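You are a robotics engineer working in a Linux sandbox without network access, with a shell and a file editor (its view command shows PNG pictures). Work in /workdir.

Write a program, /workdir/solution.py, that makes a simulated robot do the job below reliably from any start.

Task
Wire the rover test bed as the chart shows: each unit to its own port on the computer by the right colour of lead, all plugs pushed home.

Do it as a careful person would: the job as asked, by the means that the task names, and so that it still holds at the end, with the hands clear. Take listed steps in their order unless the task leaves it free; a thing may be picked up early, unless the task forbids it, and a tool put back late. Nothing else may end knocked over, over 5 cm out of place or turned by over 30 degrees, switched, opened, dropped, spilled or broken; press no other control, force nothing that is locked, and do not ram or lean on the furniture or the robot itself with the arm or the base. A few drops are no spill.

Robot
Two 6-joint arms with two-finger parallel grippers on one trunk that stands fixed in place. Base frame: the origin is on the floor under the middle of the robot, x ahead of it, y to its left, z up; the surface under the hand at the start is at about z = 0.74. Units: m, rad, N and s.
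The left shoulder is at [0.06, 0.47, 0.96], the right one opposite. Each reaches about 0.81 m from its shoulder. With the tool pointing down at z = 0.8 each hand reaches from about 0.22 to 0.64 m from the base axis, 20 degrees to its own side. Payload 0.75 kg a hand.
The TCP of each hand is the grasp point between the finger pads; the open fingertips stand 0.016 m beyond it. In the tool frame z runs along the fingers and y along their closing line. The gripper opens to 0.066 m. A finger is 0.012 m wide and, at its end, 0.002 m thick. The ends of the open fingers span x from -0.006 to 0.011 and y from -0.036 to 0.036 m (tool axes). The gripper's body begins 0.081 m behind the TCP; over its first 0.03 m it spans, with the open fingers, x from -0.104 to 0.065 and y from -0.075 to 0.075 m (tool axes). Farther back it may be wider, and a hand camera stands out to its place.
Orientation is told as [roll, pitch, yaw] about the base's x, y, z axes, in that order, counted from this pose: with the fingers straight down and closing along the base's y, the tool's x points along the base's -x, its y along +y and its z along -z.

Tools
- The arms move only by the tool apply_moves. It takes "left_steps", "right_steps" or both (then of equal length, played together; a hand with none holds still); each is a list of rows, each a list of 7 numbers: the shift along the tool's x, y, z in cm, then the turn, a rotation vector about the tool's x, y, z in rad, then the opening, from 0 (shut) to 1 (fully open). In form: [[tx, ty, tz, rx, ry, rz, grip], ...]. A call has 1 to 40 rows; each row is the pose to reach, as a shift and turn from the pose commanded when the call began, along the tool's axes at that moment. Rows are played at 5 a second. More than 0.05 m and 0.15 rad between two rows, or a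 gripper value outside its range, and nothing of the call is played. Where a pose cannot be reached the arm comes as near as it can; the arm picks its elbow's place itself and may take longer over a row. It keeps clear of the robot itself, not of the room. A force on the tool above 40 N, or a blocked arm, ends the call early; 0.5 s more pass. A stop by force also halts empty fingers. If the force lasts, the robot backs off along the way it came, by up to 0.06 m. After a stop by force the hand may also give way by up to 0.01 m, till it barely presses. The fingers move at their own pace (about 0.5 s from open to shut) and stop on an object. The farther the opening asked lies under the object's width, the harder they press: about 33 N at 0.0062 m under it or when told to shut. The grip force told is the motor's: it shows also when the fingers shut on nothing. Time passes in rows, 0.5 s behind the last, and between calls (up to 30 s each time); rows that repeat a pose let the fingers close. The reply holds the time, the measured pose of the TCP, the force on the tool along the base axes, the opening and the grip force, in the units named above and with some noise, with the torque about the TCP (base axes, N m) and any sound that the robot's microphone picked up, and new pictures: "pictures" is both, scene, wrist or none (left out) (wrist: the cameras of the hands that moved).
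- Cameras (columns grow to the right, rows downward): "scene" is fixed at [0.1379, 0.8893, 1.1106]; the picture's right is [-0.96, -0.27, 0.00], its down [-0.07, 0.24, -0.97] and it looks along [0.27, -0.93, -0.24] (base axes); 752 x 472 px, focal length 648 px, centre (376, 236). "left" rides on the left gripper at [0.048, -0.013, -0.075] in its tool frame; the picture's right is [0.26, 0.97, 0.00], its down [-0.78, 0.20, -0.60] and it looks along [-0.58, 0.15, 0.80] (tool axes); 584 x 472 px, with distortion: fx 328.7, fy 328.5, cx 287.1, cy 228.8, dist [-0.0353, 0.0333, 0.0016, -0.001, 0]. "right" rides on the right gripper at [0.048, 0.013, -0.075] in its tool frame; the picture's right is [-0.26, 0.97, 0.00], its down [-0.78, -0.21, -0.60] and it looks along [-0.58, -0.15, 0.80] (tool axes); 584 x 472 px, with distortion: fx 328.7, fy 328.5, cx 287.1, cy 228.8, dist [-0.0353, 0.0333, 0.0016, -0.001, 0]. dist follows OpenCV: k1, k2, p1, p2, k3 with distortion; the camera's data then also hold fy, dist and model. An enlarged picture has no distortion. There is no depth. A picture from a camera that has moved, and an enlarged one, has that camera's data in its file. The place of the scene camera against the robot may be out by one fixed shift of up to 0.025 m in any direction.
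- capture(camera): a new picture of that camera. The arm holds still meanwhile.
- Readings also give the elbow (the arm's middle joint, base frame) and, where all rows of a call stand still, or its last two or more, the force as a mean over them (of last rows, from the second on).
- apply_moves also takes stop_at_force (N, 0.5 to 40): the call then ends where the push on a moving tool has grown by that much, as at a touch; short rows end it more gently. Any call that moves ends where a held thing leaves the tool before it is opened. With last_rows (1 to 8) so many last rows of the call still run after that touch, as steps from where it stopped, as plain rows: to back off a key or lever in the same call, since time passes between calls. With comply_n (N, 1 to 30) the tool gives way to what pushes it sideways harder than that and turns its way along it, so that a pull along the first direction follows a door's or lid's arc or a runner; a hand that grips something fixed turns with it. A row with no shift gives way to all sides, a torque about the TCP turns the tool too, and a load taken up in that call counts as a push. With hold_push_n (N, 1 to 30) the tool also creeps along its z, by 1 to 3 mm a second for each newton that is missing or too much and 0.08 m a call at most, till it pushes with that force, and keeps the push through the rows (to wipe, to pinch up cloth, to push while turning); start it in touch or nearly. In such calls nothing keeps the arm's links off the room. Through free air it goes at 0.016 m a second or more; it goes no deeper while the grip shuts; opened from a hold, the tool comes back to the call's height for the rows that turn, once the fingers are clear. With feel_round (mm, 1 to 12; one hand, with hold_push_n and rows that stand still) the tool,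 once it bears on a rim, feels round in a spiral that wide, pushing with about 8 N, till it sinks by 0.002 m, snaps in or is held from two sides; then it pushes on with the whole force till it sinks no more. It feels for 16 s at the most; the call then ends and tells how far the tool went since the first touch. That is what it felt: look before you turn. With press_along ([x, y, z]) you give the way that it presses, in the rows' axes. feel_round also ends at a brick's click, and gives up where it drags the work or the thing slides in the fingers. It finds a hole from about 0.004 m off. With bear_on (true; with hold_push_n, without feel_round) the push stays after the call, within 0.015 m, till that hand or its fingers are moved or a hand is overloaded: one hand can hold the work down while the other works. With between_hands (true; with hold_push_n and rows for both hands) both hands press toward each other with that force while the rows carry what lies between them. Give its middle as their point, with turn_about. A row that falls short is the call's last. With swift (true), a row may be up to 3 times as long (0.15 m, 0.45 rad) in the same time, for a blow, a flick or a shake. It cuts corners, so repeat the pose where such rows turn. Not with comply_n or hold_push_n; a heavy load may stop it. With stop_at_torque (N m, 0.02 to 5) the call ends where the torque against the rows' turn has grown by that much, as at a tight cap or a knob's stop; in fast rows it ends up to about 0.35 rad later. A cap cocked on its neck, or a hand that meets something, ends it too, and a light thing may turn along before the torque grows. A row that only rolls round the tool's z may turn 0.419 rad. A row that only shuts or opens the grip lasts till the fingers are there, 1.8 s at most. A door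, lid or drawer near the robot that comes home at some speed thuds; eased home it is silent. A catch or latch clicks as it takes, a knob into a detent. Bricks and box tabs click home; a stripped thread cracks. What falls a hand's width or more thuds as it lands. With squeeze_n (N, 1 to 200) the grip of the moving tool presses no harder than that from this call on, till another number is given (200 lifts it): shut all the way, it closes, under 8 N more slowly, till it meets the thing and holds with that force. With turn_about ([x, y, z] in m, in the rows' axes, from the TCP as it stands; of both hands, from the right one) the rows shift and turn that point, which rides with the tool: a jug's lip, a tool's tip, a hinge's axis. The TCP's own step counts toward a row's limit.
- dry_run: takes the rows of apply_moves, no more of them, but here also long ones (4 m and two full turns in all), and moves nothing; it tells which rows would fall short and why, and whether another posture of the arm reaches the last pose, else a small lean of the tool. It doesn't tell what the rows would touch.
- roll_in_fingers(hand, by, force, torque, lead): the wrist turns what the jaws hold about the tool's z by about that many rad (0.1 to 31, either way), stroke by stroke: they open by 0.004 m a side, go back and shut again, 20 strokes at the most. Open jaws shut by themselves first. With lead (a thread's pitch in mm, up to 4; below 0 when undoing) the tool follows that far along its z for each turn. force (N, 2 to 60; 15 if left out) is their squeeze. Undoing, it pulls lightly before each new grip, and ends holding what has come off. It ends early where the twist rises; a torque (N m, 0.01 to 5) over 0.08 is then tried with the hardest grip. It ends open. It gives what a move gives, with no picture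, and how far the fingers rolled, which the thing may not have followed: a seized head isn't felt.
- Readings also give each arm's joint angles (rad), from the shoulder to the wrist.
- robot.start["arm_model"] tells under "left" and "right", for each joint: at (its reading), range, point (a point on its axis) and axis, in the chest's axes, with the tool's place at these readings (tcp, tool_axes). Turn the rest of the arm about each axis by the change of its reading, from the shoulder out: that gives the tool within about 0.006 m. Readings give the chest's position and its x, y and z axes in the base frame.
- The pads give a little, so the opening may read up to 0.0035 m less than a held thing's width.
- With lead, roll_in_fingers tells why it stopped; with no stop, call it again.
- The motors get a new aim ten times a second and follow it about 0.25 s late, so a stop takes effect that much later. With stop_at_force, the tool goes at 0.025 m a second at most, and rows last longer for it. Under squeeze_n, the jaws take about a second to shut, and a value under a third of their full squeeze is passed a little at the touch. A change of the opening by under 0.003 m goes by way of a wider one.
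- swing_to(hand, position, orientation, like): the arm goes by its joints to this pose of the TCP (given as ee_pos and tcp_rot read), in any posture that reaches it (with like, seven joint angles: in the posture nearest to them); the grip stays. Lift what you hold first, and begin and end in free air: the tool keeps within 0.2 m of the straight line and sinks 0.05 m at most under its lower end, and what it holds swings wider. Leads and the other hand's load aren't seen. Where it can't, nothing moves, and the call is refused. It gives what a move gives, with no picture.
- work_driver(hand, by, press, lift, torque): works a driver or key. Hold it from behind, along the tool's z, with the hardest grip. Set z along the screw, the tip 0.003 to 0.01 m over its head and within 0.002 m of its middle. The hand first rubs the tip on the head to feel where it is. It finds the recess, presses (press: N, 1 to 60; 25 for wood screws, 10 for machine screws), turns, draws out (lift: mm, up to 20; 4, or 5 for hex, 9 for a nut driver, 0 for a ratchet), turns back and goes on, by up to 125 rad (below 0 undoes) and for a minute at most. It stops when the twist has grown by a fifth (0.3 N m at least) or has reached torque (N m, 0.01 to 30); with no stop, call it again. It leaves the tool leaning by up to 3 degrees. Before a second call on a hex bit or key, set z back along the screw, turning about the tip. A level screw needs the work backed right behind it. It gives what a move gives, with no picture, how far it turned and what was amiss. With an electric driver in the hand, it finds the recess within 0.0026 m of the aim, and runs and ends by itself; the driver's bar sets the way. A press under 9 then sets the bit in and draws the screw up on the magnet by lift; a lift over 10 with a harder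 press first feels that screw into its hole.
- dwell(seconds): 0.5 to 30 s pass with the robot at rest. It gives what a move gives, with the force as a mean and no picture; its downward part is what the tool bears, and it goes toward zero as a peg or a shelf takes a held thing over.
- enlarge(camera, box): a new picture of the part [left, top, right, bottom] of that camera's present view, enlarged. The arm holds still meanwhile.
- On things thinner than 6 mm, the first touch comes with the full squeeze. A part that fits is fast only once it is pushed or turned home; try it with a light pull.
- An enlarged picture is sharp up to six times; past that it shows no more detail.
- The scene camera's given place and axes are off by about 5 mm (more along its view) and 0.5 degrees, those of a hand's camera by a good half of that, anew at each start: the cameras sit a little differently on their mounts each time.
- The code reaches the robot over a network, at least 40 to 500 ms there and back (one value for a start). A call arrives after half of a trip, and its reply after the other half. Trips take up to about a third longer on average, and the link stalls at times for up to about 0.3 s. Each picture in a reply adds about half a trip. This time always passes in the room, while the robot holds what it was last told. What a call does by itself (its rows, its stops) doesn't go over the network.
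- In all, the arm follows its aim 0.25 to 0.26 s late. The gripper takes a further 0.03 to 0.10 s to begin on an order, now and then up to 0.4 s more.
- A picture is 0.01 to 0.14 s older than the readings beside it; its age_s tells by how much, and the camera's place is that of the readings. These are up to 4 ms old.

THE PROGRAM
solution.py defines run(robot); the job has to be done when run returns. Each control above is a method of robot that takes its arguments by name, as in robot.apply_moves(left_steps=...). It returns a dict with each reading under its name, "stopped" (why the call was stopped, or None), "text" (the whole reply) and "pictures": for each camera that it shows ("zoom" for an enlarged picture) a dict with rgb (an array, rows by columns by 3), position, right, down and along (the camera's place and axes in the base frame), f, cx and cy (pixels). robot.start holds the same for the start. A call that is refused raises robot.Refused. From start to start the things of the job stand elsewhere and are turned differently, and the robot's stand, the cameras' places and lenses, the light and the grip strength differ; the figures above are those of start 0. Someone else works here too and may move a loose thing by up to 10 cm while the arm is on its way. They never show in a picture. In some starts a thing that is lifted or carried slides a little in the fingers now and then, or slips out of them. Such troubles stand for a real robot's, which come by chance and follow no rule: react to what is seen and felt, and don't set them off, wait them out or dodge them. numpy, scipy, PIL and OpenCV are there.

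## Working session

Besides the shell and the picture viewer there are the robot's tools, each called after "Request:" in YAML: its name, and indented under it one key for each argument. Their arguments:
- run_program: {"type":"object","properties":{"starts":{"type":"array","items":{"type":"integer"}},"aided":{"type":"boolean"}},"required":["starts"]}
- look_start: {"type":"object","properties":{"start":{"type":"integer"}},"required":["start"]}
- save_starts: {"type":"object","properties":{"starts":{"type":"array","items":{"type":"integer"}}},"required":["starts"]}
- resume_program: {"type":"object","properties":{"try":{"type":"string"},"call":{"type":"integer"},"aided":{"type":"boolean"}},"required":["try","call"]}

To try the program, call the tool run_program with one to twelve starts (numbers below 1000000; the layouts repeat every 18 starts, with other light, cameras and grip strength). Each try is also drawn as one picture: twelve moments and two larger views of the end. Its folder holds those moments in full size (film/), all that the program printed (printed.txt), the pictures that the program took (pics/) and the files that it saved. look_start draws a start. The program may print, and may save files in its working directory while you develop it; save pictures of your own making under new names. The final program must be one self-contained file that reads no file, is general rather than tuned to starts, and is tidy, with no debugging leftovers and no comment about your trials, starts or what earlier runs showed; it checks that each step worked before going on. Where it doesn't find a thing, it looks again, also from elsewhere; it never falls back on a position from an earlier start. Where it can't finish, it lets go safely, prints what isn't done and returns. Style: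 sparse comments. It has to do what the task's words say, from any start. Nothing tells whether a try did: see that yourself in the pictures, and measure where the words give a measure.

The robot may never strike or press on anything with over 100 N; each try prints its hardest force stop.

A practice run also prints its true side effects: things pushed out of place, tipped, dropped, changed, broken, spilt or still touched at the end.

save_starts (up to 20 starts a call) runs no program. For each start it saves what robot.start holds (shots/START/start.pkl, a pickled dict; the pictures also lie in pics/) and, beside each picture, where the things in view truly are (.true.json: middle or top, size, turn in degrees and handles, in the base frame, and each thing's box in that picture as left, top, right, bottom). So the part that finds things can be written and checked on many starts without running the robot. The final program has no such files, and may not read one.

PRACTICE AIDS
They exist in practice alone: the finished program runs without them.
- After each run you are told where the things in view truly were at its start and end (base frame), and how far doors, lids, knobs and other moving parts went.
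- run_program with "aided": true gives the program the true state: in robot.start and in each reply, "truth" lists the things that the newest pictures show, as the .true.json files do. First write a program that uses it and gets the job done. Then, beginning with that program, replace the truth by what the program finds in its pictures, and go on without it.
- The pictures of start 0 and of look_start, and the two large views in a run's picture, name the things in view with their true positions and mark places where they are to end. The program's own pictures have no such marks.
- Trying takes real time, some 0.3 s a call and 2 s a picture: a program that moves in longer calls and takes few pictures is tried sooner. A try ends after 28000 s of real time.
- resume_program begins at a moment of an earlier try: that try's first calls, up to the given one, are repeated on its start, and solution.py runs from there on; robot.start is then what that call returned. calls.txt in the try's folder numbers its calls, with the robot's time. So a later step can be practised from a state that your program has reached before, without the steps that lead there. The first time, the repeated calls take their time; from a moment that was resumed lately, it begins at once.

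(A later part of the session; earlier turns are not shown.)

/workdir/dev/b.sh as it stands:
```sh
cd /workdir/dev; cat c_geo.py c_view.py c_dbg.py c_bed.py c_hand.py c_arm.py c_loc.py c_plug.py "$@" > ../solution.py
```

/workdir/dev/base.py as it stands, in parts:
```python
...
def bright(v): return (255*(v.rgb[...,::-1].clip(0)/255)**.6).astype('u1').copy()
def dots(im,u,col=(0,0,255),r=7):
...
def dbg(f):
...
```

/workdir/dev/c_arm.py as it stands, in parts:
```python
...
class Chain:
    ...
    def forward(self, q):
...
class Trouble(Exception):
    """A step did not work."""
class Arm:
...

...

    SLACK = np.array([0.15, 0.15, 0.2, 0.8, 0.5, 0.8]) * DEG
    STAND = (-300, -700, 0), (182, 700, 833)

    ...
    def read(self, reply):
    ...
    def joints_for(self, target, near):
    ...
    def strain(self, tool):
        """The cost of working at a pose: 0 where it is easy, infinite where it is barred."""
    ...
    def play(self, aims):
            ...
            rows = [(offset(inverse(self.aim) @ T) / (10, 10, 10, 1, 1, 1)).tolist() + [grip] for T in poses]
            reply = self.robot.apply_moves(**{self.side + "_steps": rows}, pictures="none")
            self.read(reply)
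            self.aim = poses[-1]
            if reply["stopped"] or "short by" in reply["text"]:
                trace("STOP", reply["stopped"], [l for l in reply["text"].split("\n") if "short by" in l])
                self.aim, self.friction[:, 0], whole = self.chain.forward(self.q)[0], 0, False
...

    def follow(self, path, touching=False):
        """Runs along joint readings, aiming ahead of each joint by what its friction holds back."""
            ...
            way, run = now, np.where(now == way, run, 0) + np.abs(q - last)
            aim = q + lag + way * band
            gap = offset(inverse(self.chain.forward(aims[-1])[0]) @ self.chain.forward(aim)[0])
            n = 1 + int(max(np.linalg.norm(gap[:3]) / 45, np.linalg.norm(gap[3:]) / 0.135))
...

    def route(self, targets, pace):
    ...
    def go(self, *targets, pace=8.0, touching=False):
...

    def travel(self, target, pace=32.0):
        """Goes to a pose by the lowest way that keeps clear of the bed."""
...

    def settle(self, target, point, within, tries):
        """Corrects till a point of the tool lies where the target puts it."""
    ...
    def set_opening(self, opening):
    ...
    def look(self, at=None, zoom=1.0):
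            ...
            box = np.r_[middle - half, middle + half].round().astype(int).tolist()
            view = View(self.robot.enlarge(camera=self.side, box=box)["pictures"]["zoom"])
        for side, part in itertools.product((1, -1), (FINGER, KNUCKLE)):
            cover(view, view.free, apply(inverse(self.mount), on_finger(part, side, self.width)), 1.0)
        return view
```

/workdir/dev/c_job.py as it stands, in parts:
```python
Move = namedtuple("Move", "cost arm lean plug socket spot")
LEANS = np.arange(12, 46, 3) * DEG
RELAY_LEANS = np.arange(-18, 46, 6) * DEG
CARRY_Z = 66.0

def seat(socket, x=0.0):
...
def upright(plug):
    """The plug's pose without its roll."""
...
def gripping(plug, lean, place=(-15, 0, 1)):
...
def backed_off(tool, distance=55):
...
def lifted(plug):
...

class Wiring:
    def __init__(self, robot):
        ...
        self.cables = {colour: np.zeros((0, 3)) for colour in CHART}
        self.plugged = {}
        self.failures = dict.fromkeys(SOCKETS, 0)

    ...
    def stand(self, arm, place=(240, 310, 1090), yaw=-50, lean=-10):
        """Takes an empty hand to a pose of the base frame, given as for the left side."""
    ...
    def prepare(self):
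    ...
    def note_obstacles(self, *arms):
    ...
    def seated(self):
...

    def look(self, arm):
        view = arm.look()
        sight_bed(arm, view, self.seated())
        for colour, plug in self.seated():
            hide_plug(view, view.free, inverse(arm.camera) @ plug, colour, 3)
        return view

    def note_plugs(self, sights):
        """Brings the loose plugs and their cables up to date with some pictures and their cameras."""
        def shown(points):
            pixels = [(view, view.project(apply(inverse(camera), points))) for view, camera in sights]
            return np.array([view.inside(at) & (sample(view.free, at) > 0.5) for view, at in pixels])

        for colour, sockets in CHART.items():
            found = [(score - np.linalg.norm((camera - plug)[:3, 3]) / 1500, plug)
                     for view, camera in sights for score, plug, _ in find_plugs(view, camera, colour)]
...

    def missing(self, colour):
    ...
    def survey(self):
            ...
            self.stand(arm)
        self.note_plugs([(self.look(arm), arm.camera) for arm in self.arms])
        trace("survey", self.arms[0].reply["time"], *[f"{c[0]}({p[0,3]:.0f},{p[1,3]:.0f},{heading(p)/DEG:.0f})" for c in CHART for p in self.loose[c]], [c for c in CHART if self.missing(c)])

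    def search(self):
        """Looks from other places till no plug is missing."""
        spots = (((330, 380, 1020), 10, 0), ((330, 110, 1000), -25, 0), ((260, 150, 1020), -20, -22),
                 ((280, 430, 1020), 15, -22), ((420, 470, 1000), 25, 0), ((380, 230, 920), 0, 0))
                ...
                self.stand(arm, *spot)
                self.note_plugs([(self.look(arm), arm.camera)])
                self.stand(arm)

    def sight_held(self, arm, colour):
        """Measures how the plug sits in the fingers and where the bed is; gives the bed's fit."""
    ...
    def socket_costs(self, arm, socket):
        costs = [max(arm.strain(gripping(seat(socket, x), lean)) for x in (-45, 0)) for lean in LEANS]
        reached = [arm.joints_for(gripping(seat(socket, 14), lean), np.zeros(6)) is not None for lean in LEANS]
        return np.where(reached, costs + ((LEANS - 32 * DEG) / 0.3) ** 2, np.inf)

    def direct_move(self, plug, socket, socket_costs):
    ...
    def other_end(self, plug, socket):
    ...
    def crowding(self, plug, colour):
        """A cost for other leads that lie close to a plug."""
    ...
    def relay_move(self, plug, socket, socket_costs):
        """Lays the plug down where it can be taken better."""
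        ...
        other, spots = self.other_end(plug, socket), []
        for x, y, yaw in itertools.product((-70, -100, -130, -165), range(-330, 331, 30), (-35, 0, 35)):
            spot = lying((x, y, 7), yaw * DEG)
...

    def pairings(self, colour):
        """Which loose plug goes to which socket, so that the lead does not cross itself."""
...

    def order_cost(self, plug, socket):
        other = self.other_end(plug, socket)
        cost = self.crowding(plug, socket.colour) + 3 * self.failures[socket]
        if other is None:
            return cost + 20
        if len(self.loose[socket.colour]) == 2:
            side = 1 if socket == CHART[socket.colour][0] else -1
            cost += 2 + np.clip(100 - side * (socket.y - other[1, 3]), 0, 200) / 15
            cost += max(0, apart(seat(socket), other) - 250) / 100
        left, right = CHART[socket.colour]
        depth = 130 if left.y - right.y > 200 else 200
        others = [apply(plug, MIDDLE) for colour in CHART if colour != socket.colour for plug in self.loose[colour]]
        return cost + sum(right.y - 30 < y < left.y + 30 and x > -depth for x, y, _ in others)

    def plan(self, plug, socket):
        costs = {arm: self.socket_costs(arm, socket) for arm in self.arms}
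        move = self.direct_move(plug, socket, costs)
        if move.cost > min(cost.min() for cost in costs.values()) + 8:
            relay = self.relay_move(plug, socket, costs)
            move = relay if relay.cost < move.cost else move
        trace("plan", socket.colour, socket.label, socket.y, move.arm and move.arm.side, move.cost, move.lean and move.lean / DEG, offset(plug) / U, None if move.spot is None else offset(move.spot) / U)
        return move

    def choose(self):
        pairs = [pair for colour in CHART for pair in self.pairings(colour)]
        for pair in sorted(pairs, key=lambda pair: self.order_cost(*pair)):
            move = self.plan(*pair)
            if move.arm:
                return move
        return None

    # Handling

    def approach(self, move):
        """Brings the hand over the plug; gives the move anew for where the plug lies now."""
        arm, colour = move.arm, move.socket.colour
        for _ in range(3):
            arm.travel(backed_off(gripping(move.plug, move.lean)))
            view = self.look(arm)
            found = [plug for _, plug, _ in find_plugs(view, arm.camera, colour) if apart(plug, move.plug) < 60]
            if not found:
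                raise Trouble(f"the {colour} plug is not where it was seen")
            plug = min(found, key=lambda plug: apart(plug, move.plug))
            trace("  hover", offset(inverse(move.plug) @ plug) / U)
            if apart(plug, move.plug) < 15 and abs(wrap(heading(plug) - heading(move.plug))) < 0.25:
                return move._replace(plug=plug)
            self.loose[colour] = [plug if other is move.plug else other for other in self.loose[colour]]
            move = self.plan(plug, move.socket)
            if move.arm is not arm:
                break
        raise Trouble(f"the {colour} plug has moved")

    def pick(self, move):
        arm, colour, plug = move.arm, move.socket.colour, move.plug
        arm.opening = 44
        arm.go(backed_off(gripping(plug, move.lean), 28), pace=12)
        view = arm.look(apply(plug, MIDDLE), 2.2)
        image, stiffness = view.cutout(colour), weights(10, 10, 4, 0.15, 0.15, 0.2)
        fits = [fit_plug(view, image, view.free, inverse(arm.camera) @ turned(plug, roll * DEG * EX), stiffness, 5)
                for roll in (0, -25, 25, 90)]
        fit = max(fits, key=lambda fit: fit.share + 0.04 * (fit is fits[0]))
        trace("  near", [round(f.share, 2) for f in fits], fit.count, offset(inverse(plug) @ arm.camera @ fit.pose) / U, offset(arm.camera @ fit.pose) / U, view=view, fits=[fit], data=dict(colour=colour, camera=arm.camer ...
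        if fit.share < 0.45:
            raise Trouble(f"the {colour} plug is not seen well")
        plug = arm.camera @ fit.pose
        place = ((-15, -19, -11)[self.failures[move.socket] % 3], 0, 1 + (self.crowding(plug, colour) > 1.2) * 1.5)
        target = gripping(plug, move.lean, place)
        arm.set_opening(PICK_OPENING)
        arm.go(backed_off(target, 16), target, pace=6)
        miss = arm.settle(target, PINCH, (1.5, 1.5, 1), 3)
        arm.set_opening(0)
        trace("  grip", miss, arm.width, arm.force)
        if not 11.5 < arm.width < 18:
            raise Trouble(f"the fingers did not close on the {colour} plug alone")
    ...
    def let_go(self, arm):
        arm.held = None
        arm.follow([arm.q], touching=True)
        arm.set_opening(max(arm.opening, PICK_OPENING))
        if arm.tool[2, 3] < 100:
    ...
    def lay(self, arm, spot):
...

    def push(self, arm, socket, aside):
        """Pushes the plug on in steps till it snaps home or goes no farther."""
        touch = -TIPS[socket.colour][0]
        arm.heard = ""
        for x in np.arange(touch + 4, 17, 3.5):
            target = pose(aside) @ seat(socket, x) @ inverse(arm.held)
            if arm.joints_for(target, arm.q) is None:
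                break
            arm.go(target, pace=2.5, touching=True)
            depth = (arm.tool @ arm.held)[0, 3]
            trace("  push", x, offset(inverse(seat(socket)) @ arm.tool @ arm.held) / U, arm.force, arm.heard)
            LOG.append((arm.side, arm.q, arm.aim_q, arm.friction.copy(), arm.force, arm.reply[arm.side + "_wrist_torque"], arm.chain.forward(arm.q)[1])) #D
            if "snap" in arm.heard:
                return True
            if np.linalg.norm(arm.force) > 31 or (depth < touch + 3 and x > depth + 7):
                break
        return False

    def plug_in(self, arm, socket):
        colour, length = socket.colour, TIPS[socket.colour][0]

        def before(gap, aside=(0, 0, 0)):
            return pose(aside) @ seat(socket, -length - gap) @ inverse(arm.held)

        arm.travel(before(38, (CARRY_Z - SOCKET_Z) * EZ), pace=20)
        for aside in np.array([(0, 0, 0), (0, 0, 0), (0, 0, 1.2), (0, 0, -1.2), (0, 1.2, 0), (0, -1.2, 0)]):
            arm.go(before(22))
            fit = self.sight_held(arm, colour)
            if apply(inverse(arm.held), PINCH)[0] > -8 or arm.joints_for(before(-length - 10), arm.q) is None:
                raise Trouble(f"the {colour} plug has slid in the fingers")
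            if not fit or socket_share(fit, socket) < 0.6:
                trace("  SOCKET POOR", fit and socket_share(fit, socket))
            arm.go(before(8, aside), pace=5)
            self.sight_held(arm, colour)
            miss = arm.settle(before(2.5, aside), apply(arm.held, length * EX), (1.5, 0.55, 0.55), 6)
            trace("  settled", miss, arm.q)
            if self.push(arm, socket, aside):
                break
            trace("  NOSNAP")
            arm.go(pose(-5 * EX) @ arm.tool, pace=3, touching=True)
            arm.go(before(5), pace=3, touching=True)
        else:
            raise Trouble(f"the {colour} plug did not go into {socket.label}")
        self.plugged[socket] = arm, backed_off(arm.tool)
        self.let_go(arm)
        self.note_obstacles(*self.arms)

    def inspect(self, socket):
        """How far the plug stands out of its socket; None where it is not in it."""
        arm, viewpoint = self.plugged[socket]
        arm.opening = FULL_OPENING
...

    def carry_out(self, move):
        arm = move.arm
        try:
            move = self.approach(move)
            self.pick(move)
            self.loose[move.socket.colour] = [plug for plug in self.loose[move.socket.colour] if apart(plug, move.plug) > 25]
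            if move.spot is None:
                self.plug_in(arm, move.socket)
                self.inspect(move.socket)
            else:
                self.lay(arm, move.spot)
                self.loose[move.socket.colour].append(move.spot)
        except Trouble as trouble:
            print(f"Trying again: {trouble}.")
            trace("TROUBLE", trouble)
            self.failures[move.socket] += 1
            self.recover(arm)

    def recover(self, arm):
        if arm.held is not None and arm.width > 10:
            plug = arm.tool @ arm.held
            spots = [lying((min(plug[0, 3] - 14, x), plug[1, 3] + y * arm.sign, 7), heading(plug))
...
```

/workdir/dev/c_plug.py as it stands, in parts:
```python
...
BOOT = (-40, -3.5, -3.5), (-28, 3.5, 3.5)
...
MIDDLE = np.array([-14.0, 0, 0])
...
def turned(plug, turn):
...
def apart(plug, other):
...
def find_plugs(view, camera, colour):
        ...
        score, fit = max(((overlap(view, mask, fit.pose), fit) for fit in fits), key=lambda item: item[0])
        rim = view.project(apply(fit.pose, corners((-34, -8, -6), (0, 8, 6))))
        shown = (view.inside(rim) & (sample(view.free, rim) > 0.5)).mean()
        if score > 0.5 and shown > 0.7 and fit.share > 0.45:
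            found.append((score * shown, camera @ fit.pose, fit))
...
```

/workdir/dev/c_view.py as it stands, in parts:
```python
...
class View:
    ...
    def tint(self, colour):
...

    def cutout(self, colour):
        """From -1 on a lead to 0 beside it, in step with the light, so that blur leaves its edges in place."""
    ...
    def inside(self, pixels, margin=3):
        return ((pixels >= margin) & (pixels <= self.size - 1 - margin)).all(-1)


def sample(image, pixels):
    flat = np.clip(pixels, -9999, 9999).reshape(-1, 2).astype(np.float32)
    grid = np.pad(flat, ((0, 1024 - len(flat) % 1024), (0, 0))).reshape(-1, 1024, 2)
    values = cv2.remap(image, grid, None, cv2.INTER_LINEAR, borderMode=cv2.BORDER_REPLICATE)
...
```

View /workdir/view/m.png

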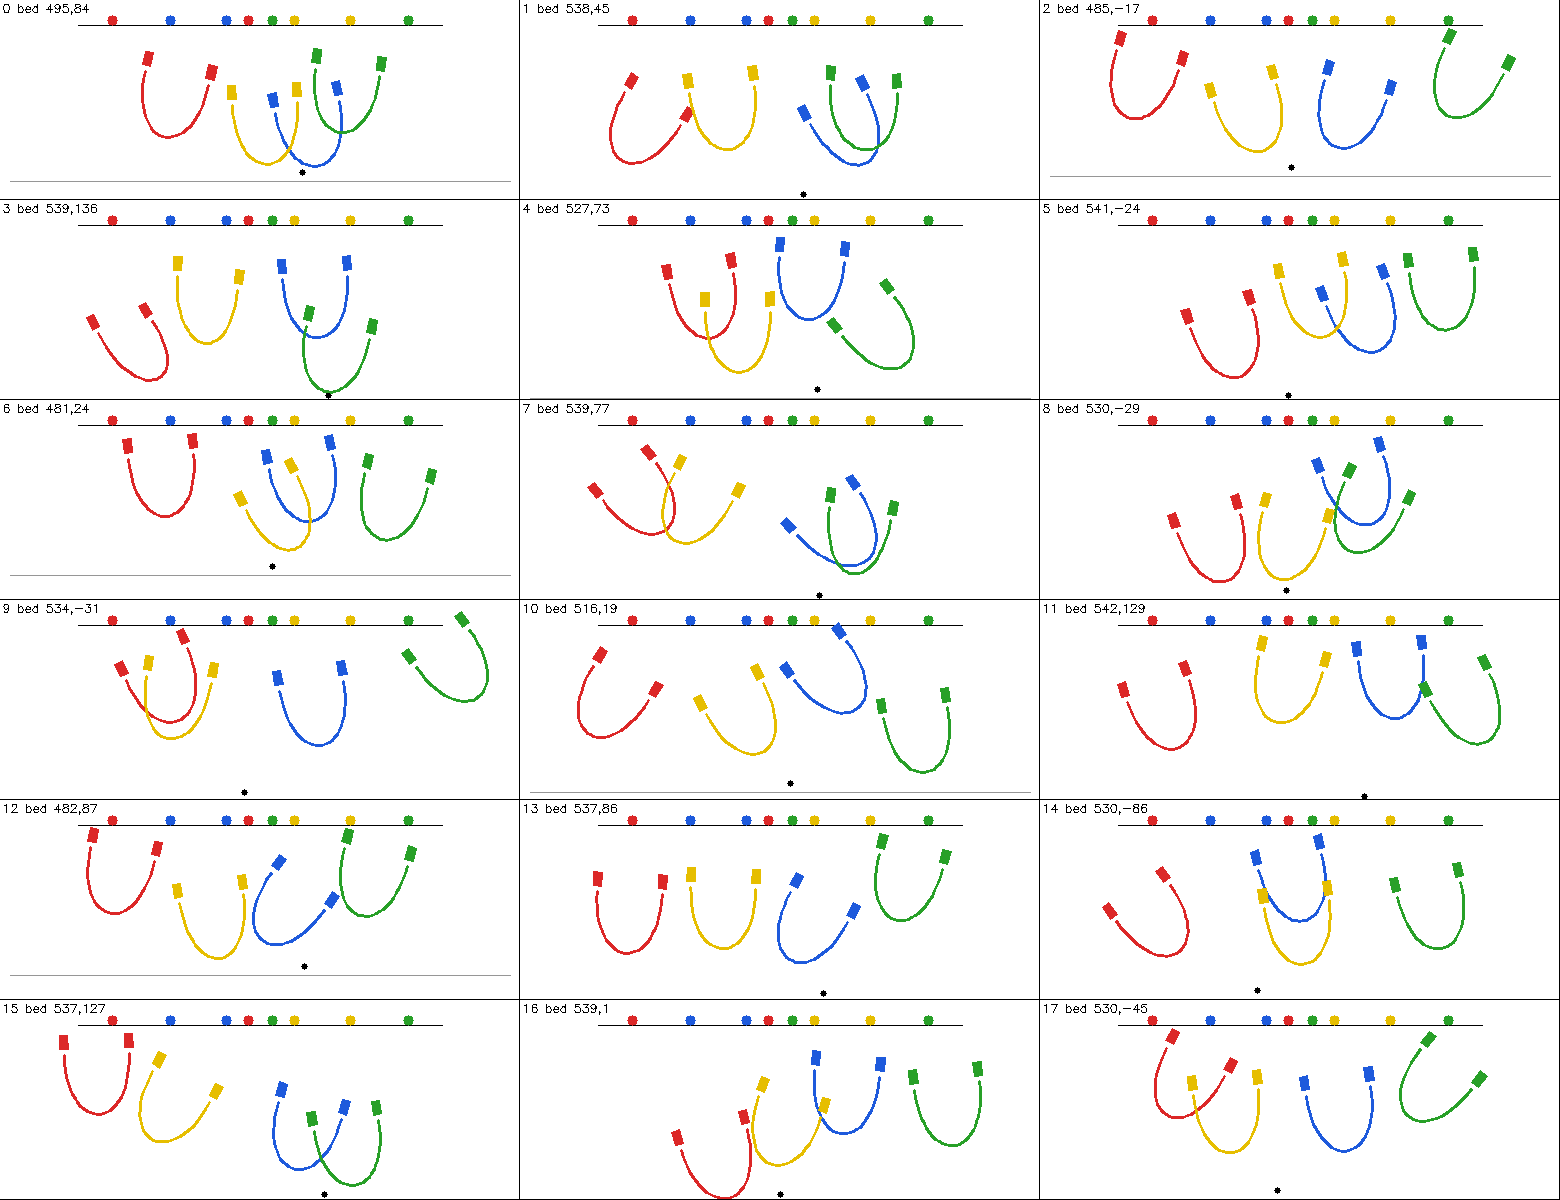

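```bash
cd /workdir; cat > dev/t4.py <<'E'
from base import *
sys.path.insert(0,'.')
from solution import *
ims=[]
for n in sys.argv[2:]:
    d,v=dbg(f'runs/{sys.argv[1]}/dbg/{int(n):03d}.pkl');T=d['poses'][0];L,hy,hz=TIPS[d['colour']]
    c=v.project(apply(T,(-8,0,0))).astype(int);k=2
    im=cv2.resize(bright(v),None,fx=k,fy=k,interpolation=cv2.INTER_CUBIC)
    a=np.linspace(0,6.28,24)
    pts=np.c_[a*0+L,hy*np.cos(a),hz*np.sin(a)] if hy==hz else corners((L,-hy,-hz),(L,hy,hz))
    dots(im,(v.project(apply(T,pts))+.5)*k-.5,(0,0,255),8)
    dots(im,(v.project(apply(T,plug_outline(inverse(T)[:3,3],1.5)[:,:3]))+.5)*k-.5,(255,0,255),8)
    im=cv2.getRectSubPix(im,(400,560),tuple((c*k).tolist()))[::-1,::-1].copy();ims.append(im)
mont(ims,'view/m.png',4,1)
E
python3 dev/t4.py 015_start0 96 98 102 46
```

```text
(no output)
```

View /workdir/view/m.png

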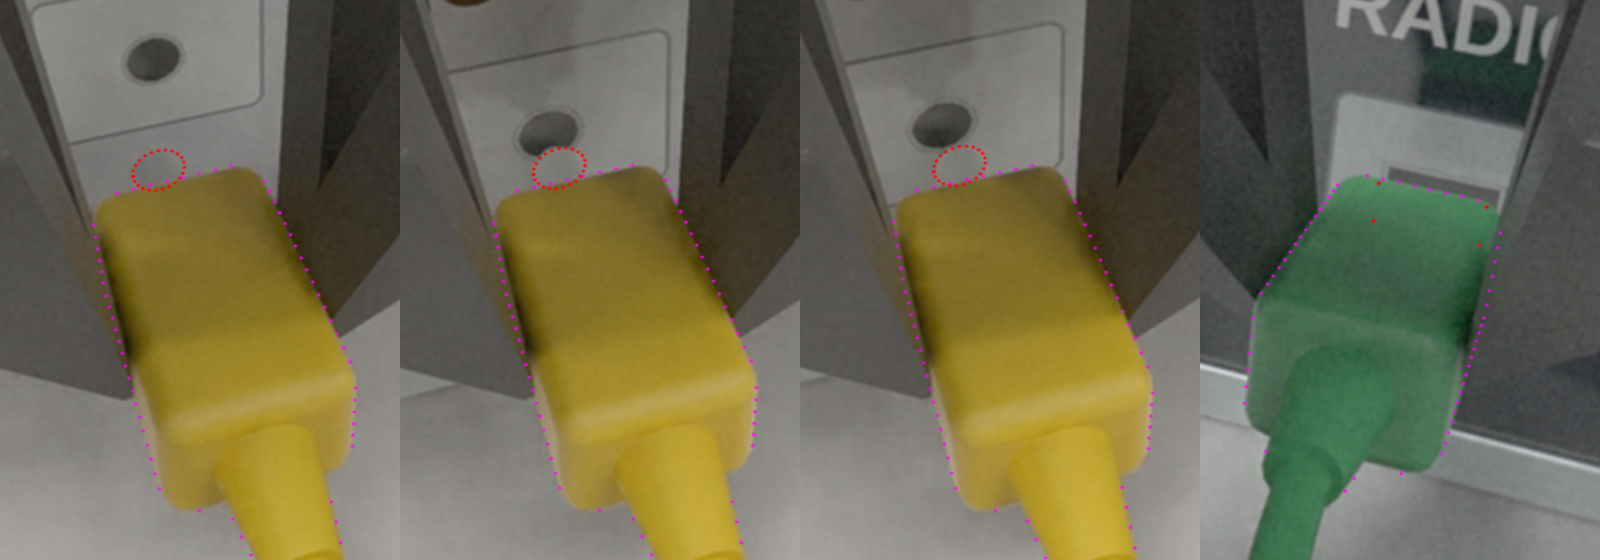

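```bash
cd /workdir/dev; cp c_job.py old_job1.py; python3 - <<'E'
import re
s=open('c_arm.py').read()
s=s.replace('''    STAND = (-300''','''    STIFFNESS = np.array([70, 260, 190, 27, 72, 20]) * 1000.0  # N mm per rad
    STAND = (-300''')
s=s.replace('''            reply = self.robot.apply_moves(**{self.side + "_steps": rows}, pictures="none")
''','''            try:
                reply = self.robot.apply_moves(**{self.side + "_steps": rows}, pictures="none")
            except self.robot.Refused as refusal:
                raise Trouble(f"a move was refused ({refusal})") from None
''')
s=s.replace('def follow(self, path, touching=False):','def follow(self, path, touching=False, load=0.0):')
s=s.replace('aim = q + lag + way * band\n','aim = q + lag + way * band + load\n')
s=s.replace('''    def travel(self''','''    def press(self, target, point, force):
        """Aims past a pose in such a way that a point of the tool pushes along the bed's x and not sideways."""
        T, J = self.chain.forward(self.q)
        push = force * self.bed[:3, 0]
        torques = J.T @ np.r_[push, np.cross(T[:3, :3] @ point, push)]
        self.follow(self.route([target], 4), True, torques / self.STIFFNESS)

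    def travel(self''')
open('c_arm.py','w').write(s)

s=open('c_view.py').read()
s=s.replace('''    def cutout(self''','''    def other_leads(self, colour):
        return [self.tint(other) > 0.45 for other in CHART if other != colour]

    def cutout(self''')
s=s.replace('''(pixels <= self.size - 1 - margin)).all(-1)
''','''(pixels <= self.size - 1 - margin)).all(-1)

    def shows(self, points):
        pixels = self.project(points)
        return self.inside(pixels) & (sample(self.free, pixels) > 0.5)
''')
open('c_view.py','w').write(s)

s=open('c_plug.py').read()
s=s.replace('''        rim = view.project(apply(fit.pose, corners((-34, -8, -6), (0, 8, 6))))
        shown = (view.inside(rim) & (sample(view.free, rim) > 0.5)).mean()
''','''        shown = view.shows(apply(fit.pose, corners((-34, -8, -6), (0, 8, 6)))).mean()
''')
open('c_plug.py','w').write(s)

s=open('c_job.py').read()
def swap(name,new,indent='    '):
    global s
    m=re.search(rf'^{indent}def {name}\(.*?(?=^{indent}def |^{indent}# |^def |^class |\Z)',s,re.S|re.M)
    tail=re.search(r'\n*\Z',m.group(0)).group(0)
    s=s[:m.start()]+new.strip('\n')+tail+s[m.end():]
s=s.replace('LEANS = np.arange(12, 46, 3)','LEANS = np.arange(24, 46, 3)').replace('CARRY_Z = 66.0','CARRY_Z, LEAD_LENGTH = 66.0, 355.0')
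s=s.replace('''class Wiring:''','''def beneath(plug, socket):
    """Whether a plug in the socket would bar the hand from a loose one."""
    x, y, _ = apply(plug, MIDDLE)
    return x > -72 and abs(y - socket.y) < 45


def covering(colour, plug):
    """A cost for a loose plug that would end under a lead, or inside its loop, once that lead is wired."""
    left, right = (apply(seat(socket), BOOT[0])[:2] for socket in CHART[colour])
    depth, t = np.sqrt((LEAD_LENGTH ** 2 - (left - right)[1] ** 2) / 5), np.linspace(0, 1, 30)[:, None]
    loop = left + (3 - 2 * t) * t * t * (right - left) - 4 * t * (1 - t) * (depth, 0)
    loop = np.vstack([left + (200, 0), loop, right + (200, 0)]).astype(np.float32)
    inside = cv2.pointPolygonTest(loop, apply(plug, MIDDLE)[:2].tolist(), True)
    return (inside > -10) + np.clip(3 - abs(inside) / 12, 0, 2) + 10 * any(beneath(plug, s) for s in CHART[colour])


class Wiring:''')
s=s.replace('self.plugged = {}','self.plugged = []')
swap('look','''
    def look(self, arm):
        view = arm.look()
        sight_bed(arm, view, self.seated())
        return view
''')
s=s.replace('''            pixels = [(view, view.project(apply(inverse(camera), points))) for view, camera in sights]
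            return np.array([view.inside(at) & (sample(view.free, at) > 0.5) for view, at in pixels])
''','''            return np.array([view.shows(apply(inverse(camera), points)) for view, camera in sights])
''')
s=s.replace('''        for colour, sockets in CHART.items():
            found =''','''        for view, camera in sights:
            self.hide_seated(view, camera)
        for colour, sockets in CHART.items():
            found =''')
s=s.replace('''    def note_plugs(self''','''    def hide_seated(self, view, camera):
        for colour, plug in self.seated():
            hide_plug(view, view.free, inverse(camera) @ plug, colour, 3)

    def looks_empty(self, socket, sights):
        body = apply(seat(socket), np.mgrid[-24:-3:4, -4:5:4, :1].reshape(3, -1).T)
        shares = [(sample(view.tint(socket.colour), view.project(points)) > 0.3).mean()
                  for view, points in ((view, apply(inverse(camera), body)) for view, camera in sights)
                  if view.shows(points).all()]
        return max(shares, default=1) < 0.6

    def note_plugs(self''')
s=s.replace('''        self.note_plugs([(self.look(arm), arm.camera) for arm in self.arms])
        trace("survey", self.arms[0].reply["time"],''','''        sights = [(self.look(arm), arm.camera) for arm in self.arms]
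        for socket in [socket for socket in self.plugged if self.looks_empty(socket, sights)]:
            self.check(socket)
        self.note_plugs(sights)
        trace("survey", max(arm.reply["time"] for arm in self.arms),''')
swap('pairings','''
    def lead_costs(self):
        """For each lead, how much the leads will cover each other's plugs at best if it is wired next."""
        colours = [colour for colour in CHART if any(socket not in self.plugged for socket in CHART[colour])]
        cover = {(a, b): sum(covering(a, plug) for plug in self.loose[b]) for a in colours for b in colours}
        costs = dict.fromkeys(colours, np.inf)
        for order in itertools.permutations(colours):
            costs[order[0]] = min(costs[order[0]], sum(cover[pair] for pair in itertools.combinations(order, 2)))
        return costs
''')
swap('order_cost','''
    def order_cost(self, plug, socket):
        """A cost for what this move would do to the lead's other end."""
        other = self.other_end(plug, socket)
        if other is None:
            return 30
        if len(self.loose[socket.colour]) == 1:
            return 0
        side = np.sign((plug - other)[:3, 3] @ np.cross(EZ, plug[:3, 0] + other[:3, 0] + 0.7 * EX))
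        crossed = (side > 0) != (socket == CHART[socket.colour][0])
        cost = 6 + 1.5 * crossed + np.clip(80 - side * (socket.y - other[1, 3]), 0, 100) / 25
        way = apply(seat(socket, -20), BOOT[0]) - apply(other, BOOT[0])
        drag = np.linalg.norm(way) - 0.8 * LEAD_LENGTH
        if drag > 0:
            trail = [pose(d * unit(way) * (1, 1, 0)) @ other for d in np.linspace(0.3 * drag, drag, 6)]
            cost += drag / 100 + max(self.crowding(dragged, socket.colour) for dragged in trail)
        return cost + 10 * beneath(other, socket)
''')
swap('choose','''
    def choose(self):
        lead_costs = self.lead_costs()
        pairs = [(plug, socket) for socket in SOCKETS if socket not in self.plugged for plug in self.loose[socket.colour]]
        pairs.sort(key=lambda pair: lead_costs[pair[1].colour] + self.order_cost(*pair) + 3 * self.failures[pair[1]])
        trace("order", {c: round(float(v), 1) for c, v in lead_costs.items()}, *[f"{s.colour[0]}{p[1,3]:.0f}>{s.y}:{self.order_cost(p, s):.1f}" for p, s in pairs[:4]])
        for plug, socket in pairs:
            barred = [pair for pair in pairs if pair[0] is not plug and beneath(pair[0], socket)]
            move = self.plan(*barred[0], aside=True) if barred else self.plan(plug, socket)
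            if move.arm:
                return move
        return None
''')
s=s.replace('''    def plan(self, plug, socket):
        costs = {arm: self.socket_costs(arm, socket) for arm in self.arms}
        move = self.direct_move(plug, socket, costs)
        if move.cost > min(cost.min() for cost in costs.values()) + 8:
            relay = self.relay_move(plug, socket, costs)
            move = relay if relay.cost < move.cost else move
''','''    def plan(self, plug, socket, aside=False):
        costs = {arm: self.socket_costs(arm, socket) for arm in self.arms}
        move = self.direct_move(plug, socket, costs)
        if aside or move.cost > min(cost.min() for cost in costs.values()) + 8:
            relay = self.relay_move(plug, socket, costs)
            move = relay if aside or relay.cost < move.cost else move
''')
s=s.replace('itertools.product((-70, -100, -130, -165)','itertools.product((-75, -100, -130, -165)')
swap('approach','''
    def approach(self, move):
        """Brings the hand over the plug; gives the move anew for where the plug lies now, and the picture."""
        arm, colour = move.arm, move.socket.colour
        for _ in range(3):
            arm.travel(backed_off(gripping(move.plug, move.lean), 50 / np.cos(move.lean)))
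            view = self.look(arm)
            self.hide_seated(view, arm.camera)
            found = [plug for _, plug, _ in find_plugs(view, arm.camera, colour) if apart(plug, move.plug) < 60]
            if not found:
                raise Trouble(f"the {colour} plug is not where it was seen")
            plug = min(found, key=lambda plug: apart(plug, move.plug))
            trace("  hover", offset(inverse(move.plug) @ plug) / U)
            if apart(plug, move.plug) < 15 and abs(wrap(heading(plug) - heading(move.plug))) < 0.25:
                return move._replace(plug=plug), view
            self.loose[colour] = [plug if other is move.plug else other for other in self.loose[colour]]
            move = self.plan(plug, move.socket, move.spot is not None)
            if move.arm is not arm:
                break
        raise Trouble(f"the {colour} plug has moved")

    def part_leads(self, move, view):
        """Where another lead may hang over the plug, comes down with shut fingers and spreads them under it."""
        arm, T = move.arm, inverse(move.arm.camera) @ upright(move.plug)
        leads, outside = np.any(view.other_leads(move.socket.colour), 0), np.ones_like(view.grey)
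        cover(view, outside, apply(T, np.vstack([corners((-30, -22, 7), (-8, 22, 7)), corners((-48, -24, 36), (-14, 24, 36))])), 1)
        if (leads * view.free * (outside == 0)).sum() < 40:
            return False
        gaps = cv2.distanceTransform((~leads).astype(np.uint8), cv2.DIST_L2, 5) * T[2, 3] / view.f

        def room(y):
            return min(4, sample(gaps, view.project(apply(T, np.linspace((-20, y, 8), (-28, y, 36), 12)))).min())

        sides = sorted((0, 6, -6, 12, -12), key=lambda y: abs(y) / 12 - room(y))
        y, z = sides[self.failures[move.socket] % len(sides)], 9 + 4.8 * abs(np.sin(move.lean))
        trace("  parting", y, [round(float(room(y)), 1) for y in sides])
        arm.set_opening(0)
        arm.go(*[gripping(move.plug, move.lean, place) for place in ((-24, y, 38), (-16, y, z), (-16, 0, z))], pace=5, touching=True)
        arm.set_opening(PICK_OPENING + 4)
        return True

    def caught_lead(self, arm, colour):
        """Whether another lead runs between the fingers: it then crosses their rim an odd number of times."""
        view, up = arm.look(), TIP_OUTER + 40 * REAR_SLOPE
        ends = [on_finger(np.multiply(point, (1, 0.5, 1)), side, arm.width) for point, side in
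                ((up, 1), (TIP_OUTER, 1), (TIP_OUTER, -1), (up, -1))]
        rim = view.project(apply(inverse(arm.mount), np.vstack([np.linspace(a, b, 60) for a, b in zip(ends, ends[1:])])))
        crossings = [(np.diff(np.convolve(sample(lead.astype(np.float32), rim), np.ones(5)) > 2.5).sum() // 2)
                     for lead in view.other_leads(colour)]
        for x in rim: cv2.circle(view.rgb, tuple(x.astype(int).tolist()), 1, (255, 0, 255)) #D
        trace("  caught", np.array(crossings), view=view)
        return any(count % 2 for count in crossings)
''')
swap('pick','''
    def grasp(self, move, above):
        """Finds the plug from close by and shuts the fingers on it, coming from that far above."""
        arm, colour, plug = move.arm, move.socket.colour, move.plug
        view = arm.look(apply(plug, MIDDLE), 2)
        image, stiffness = view.cutout(colour), weights(10, 10, 4, 0.15, 0.15, 0.2)
        fits = [fit_plug(view, image, view.free, inverse(arm.camera) @ turned(plug, roll * DEG * EX), stiffness, 5)
                for roll in (0, -25, 25, 90)]
        fit = max(fits, key=lambda fit: fit.share + 0.04 * (fit is fits[0]))
        trace("  near", [round(f.share, 2) for f in fits], fit.count, offset(inverse(plug) @ arm.camera @ fit.pose) / U, offset(arm.camera @ fit.pose) / U, view=view, fits=[fit], data=dict(colour=colour, camera=arm.camera, plug=plug))
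        if fit.share < 0.45:
            raise Trouble(f"the {colour} plug is not seen well")
        plug = arm.camera @ fit.pose
        place = ((-15, -19, -12)[self.failures[move.socket] % 3], 0, 1 + (self.crowding(plug, colour) > 1.2) * 1.5)
        target = gripping(plug, move.lean, place)
        arm.opening = PICK_OPENING
        arm.go(backed_off(target, above), target, pace=4)
        miss = arm.settle(target, PINCH, (1.5, 1.5, 1), 3)
        arm.set_opening(0)
        trace("  grip", miss, arm.width, arm.force)
        if not 11.5 < arm.width < 18:
            raise Trouble(f"the fingers did not close on the {colour} plug alone")
        return plug

    def pick(self, move, view):
        arm = move.arm
        covered = self.part_leads(move, view)
        if not covered:
            arm.opening = 44
            arm.go(backed_off(gripping(move.plug, move.lean), 28), pace=12)
        plug = upright(self.grasp(move, 9 if covered else 14))
        if covered and self.caught_lead(arm, move.socket.colour):
            raise Trouble("another lead lies between the fingers")
        arm.held = inverse(arm.tool) @ plug
        arm.go(plug @ pose((-5, 0, 8)) @ inverse(arm.held), lifted(plug) @ inverse(arm.held), pace=15)
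        if arm.width < 11.5:
            raise Trouble("the plug has slipped out")
''')
swap('push','''
    def push(self, arm, socket, aside):
        """Pushes the plug on, harder step by step, till it snaps home or proves to stand on the rim."""
        length = TIPS[socket.colour][0]
        arm.heard, depth = "", max(-length - 1, (arm.tool @ arm.held)[0, 3])
        for force in (0, 1.5, 4, 7, 10, 13, 16, 19, 19):
            target = pose(aside) @ seat(socket, depth + 2.5) @ inverse(arm.held)
            arm.press(target, apply(arm.held, length * EX), force)
            depth = (arm.tool @ arm.held)[0, 3]
            trace("  push", force, offset(inverse(seat(socket)) @ arm.tool @ arm.held) / U, arm.force, arm.heard)
            LOG.append((arm.side, arm.q, arm.aim_q, arm.friction.copy(), arm.force, arm.reply[arm.side + "_wrist_torque"], arm.chain.forward(arm.q)[1])) #D
            if "snap" in arm.heard or np.linalg.norm(arm.force) > 31 or (force > 5 and depth < -(length + 2.5) / 2):
                break
        arm.follow([arm.q], touching=True)
        return "snap" in arm.heard
''')
swap('plug_in','''
    def plug_in(self, arm, socket):
        colour, length = socket.colour, TIPS[socket.colour][0]

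        def before(gap, aside=(0, 0, 0)):
            return pose(aside) @ seat(socket, -length - gap) @ inverse(arm.held)

        arm.travel(before(38, (CARRY_Z - SOCKET_Z) * EZ), pace=20)
        for aside in np.array([(0, 0, 0), (0, 0, 0), (0, 0, 1.2), (0, 0, -1.2), (0, 1.2, 0), (0, -1.2, 0)]):
            arm.go(before(22))
            fit = self.sight_held(arm, colour)
            if apply(inverse(arm.held), PINCH)[0] > -8 or arm.joints_for(before(-length - 5), arm.q) is None:
                raise Trouble(f"the {colour} plug has slid in the fingers")
            if not fit or socket_share(fit, socket) < 0.6:
                trace("  SOCKET POOR", fit and socket_share(fit, socket))
            arm.go(before(6, aside), pace=5)
            self.sight_held(arm, colour)
            was = offset(inverse(seat(socket)) @ arm.tool @ arm.held @ pose(length * EX)) / U #D
            miss = arm.settle(before(2.5, aside), apply(arm.held, length * EX), (1.5, 0.55, 0.55), 6)
            trace("  settled", was, miss, arm.q)
            self.sight_held(arm, colour) #D
            trace("  again", offset(inverse(seat(socket)) @ arm.tool @ arm.held @ pose(length * EX)) / U)
            if self.push(arm, socket, aside):
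                break
            trace("  NOSNAP")
            arm.go(pose(-5 * EX) @ arm.tool, before(5), pace=3, touching=True)
        else:
            raise Trouble(f"the {colour} plug did not go into {socket.label}")
        self.plugged.append(socket)
        self.let_go(arm)
        self.note_obstacles(*self.arms)
''')
swap('inspect','''
    def viewer(self, socket):
        """An arm whose camera shows the socket well, moved there if need be."""
        around = apply(seat(socket), corners((-40, -16, -12), (0, 16, 12)))

        def slant(arm, tool):
            camera = tool @ arm.mount
            if not arm.mask_fingers(arm.lens).shows(apply(inverse(camera), around)).all():
                return np.inf
            return abs(unit(camera[:3, 3] - seat(socket)[:3, 3])[1])

        arm = min(self.arms, key=lambda arm: slant(arm, arm.tool))
        if slant(arm, arm.tool) > 0.65:
            arm = max(self.arms, key=lambda arm: arm.sign * (arm.bed @ seat(socket))[1, 3])
            self.stand(*[other for other in self.arms if other is not arm])
            tools = [seat(socket) @ pose(turn=-arm.sign * yaw * DEG * EZ) @ hand_pose((-x, 0, 200), 0, 0)
                     for yaw in (15, 30, 0, 45) for x in (130, 90)]
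            arm.travel(min(tools, key=lambda tool: arm.strain(tool) + slant(arm, tool)))
        return arm

    def inspect(self, socket):
        """How far the plug stands out of its socket; None where it is not in it."""
        arm = self.viewer(socket)
        view = arm.look(apply(seat(socket), (-10, 0, 0)), np.linalg.norm((arm.camera - seat(socket))[:3, 3]) / 100)
        sight_bed(arm, view, self.seated())
        image = view.cutout(socket.colour)
        fits = [fit_plug(view, image, view.free, inverse(arm.camera) @ seat(socket, x),
                         weights(3, 0.05, 0.01, 0.02, 0.05, 0.02)) for x in (0, -4, -8)]
        fit = max(fits, key=lambda fit: fit.share)
        trace("  inspect", socket.label, arm.side, fit.count, fit.share, offset(inverse(seat(socket)) @ arm.camera @ fit.pose) / U, view=view, fits=[fit], data=dict(colour=socket.colour, camera=arm.camera, plug=seat(socket)))
        return -(arm.camera @ fit.pose)[0, 3] if fit.share > 0.4 else None

    def check(self, socket):
        """Tells whether the plug is home; one that stands out is pushed in again."""
        gap = self.inspect(socket)
        if gap is not None and gap < 2.5:
            return True
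        print(f"The {socket.colour} plug is not home in {socket.label} on the {socket.unit}.")
        self.plugged.remove(socket)
        self.note_obstacles(*self.arms)
        for arm in self.arms:
            self.stand(arm)
        if gap is not None:
            self.push_again(socket, gap)
        return False

    def push_again(self, socket, gap):
        options = [(cost, arm, lean) for arm in self.arms for lean, cost in zip(LEANS, self.socket_costs(arm, socket))]
        move = Move(*min(options, key=lambda option: option[0]), seat(socket, -gap), socket, None)
        arm = move.arm
        arm.opening = PICK_OPENING + 4
        arm.travel(backed_off(gripping(move.plug, move.lean)))
        self.look(arm)
        arm.go(backed_off(gripping(move.plug, move.lean), 22))
        self.look(arm)
        plug = self.grasp(move, 12)
        arm.held = inverse(arm.tool) @ seat(socket, plug[0, 3])
        if self.push(arm, socket, (0, 0, 0)):
            self.plugged.append(socket)
            self.let_go(arm)
            self.note_obstacles(*self.arms)
        else:
            arm.go(pose(-30 * EX) @ arm.tool, pace=3, touching=True)
            self.plug_in(arm, socket)
        self.stand(arm)
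''')
swap('carry_out','''
    def carry_out(self, move):
        arm, colour = move.arm, move.socket.colour
        try:
            move, view = self.approach(move)
            self.pick(move, view)
            self.loose[colour] = [plug for plug in self.loose[colour] if apart(plug, move.plug) > 25]
            if move.spot is None:
                self.plug_in(arm, move.socket)
            else:
                self.lay(arm, move.spot)
                self.loose[colour].append(move.spot)
        except Trouble:
            self.failures[move.socket] += 1
            raise
''')
swap('wire','''
    def step(self):
        """Does the next thing that is needed; tells whether there may be more to do."""
        self.survey()
        if len(self.plugged) == len(SOCKETS):
            return not all(self.check(socket) for socket in sorted(SOCKETS, key=lambda socket: abs(socket.y)))
        move = self.choose()
        if move is None or self.missing(move.socket.colour) or not self.plugged:
            if self.search():
                move = self.choose()
        if move is not None:
            self.carry_out(move)
        return move is not None

    def wire(self):
        self.prepare()
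        for _ in range(30):
            try:
                if not self.step():
                    break
            except Trouble as trouble:
                print(f"Trying again: {trouble}.")
                trace("TROUBLE", trouble)
                for arm in self.arms:
                    self.recover(arm)
        for arm in self.arms:
            self.stand(arm)
''')
s=s.replace('''        """Looks from other places till no plug is missing."""
''','''        """Looks from other places till no plug is missing; tells whether one was."""
        needed = any(self.missing(colour) for colour in CHART)
''').replace('''                self.note_plugs([(self.look(arm), arm.camera)])
                self.stand(arm)
''','''                self.note_plugs([(self.look(arm), arm.camera)])
                self.stand(arm)
        return needed
''')
s=s.replace('''        arm.held = None
        arm.follow([arm.q], touching=True)
''','''        arm.held = None
''').replace('''    def recover(self, arm):
''','''    def recover(self, arm):
        arm.follow([arm.q], touching=True)
''').replace('gripping(seat(socket, 14), lean)','gripping(seat(socket, 10), lean)')
open('c_job.py','w').write(s)

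s=open('c_arm.py').read()
s=s.replace('''["pictures"]["zoom"])
        for side''','''["pictures"]["zoom"])
        return self.mask_fingers(view)

    def mask_fingers(self, view):
        view.free[:] = 1
        for side''')
open('c_arm.py','w').write(s)
E
sh b.sh c_job.py; cd ..; python3 -c "import solution"; python3 -m pyflakes solution.py 2>/dev/null | head
```

```text
(no output)
```

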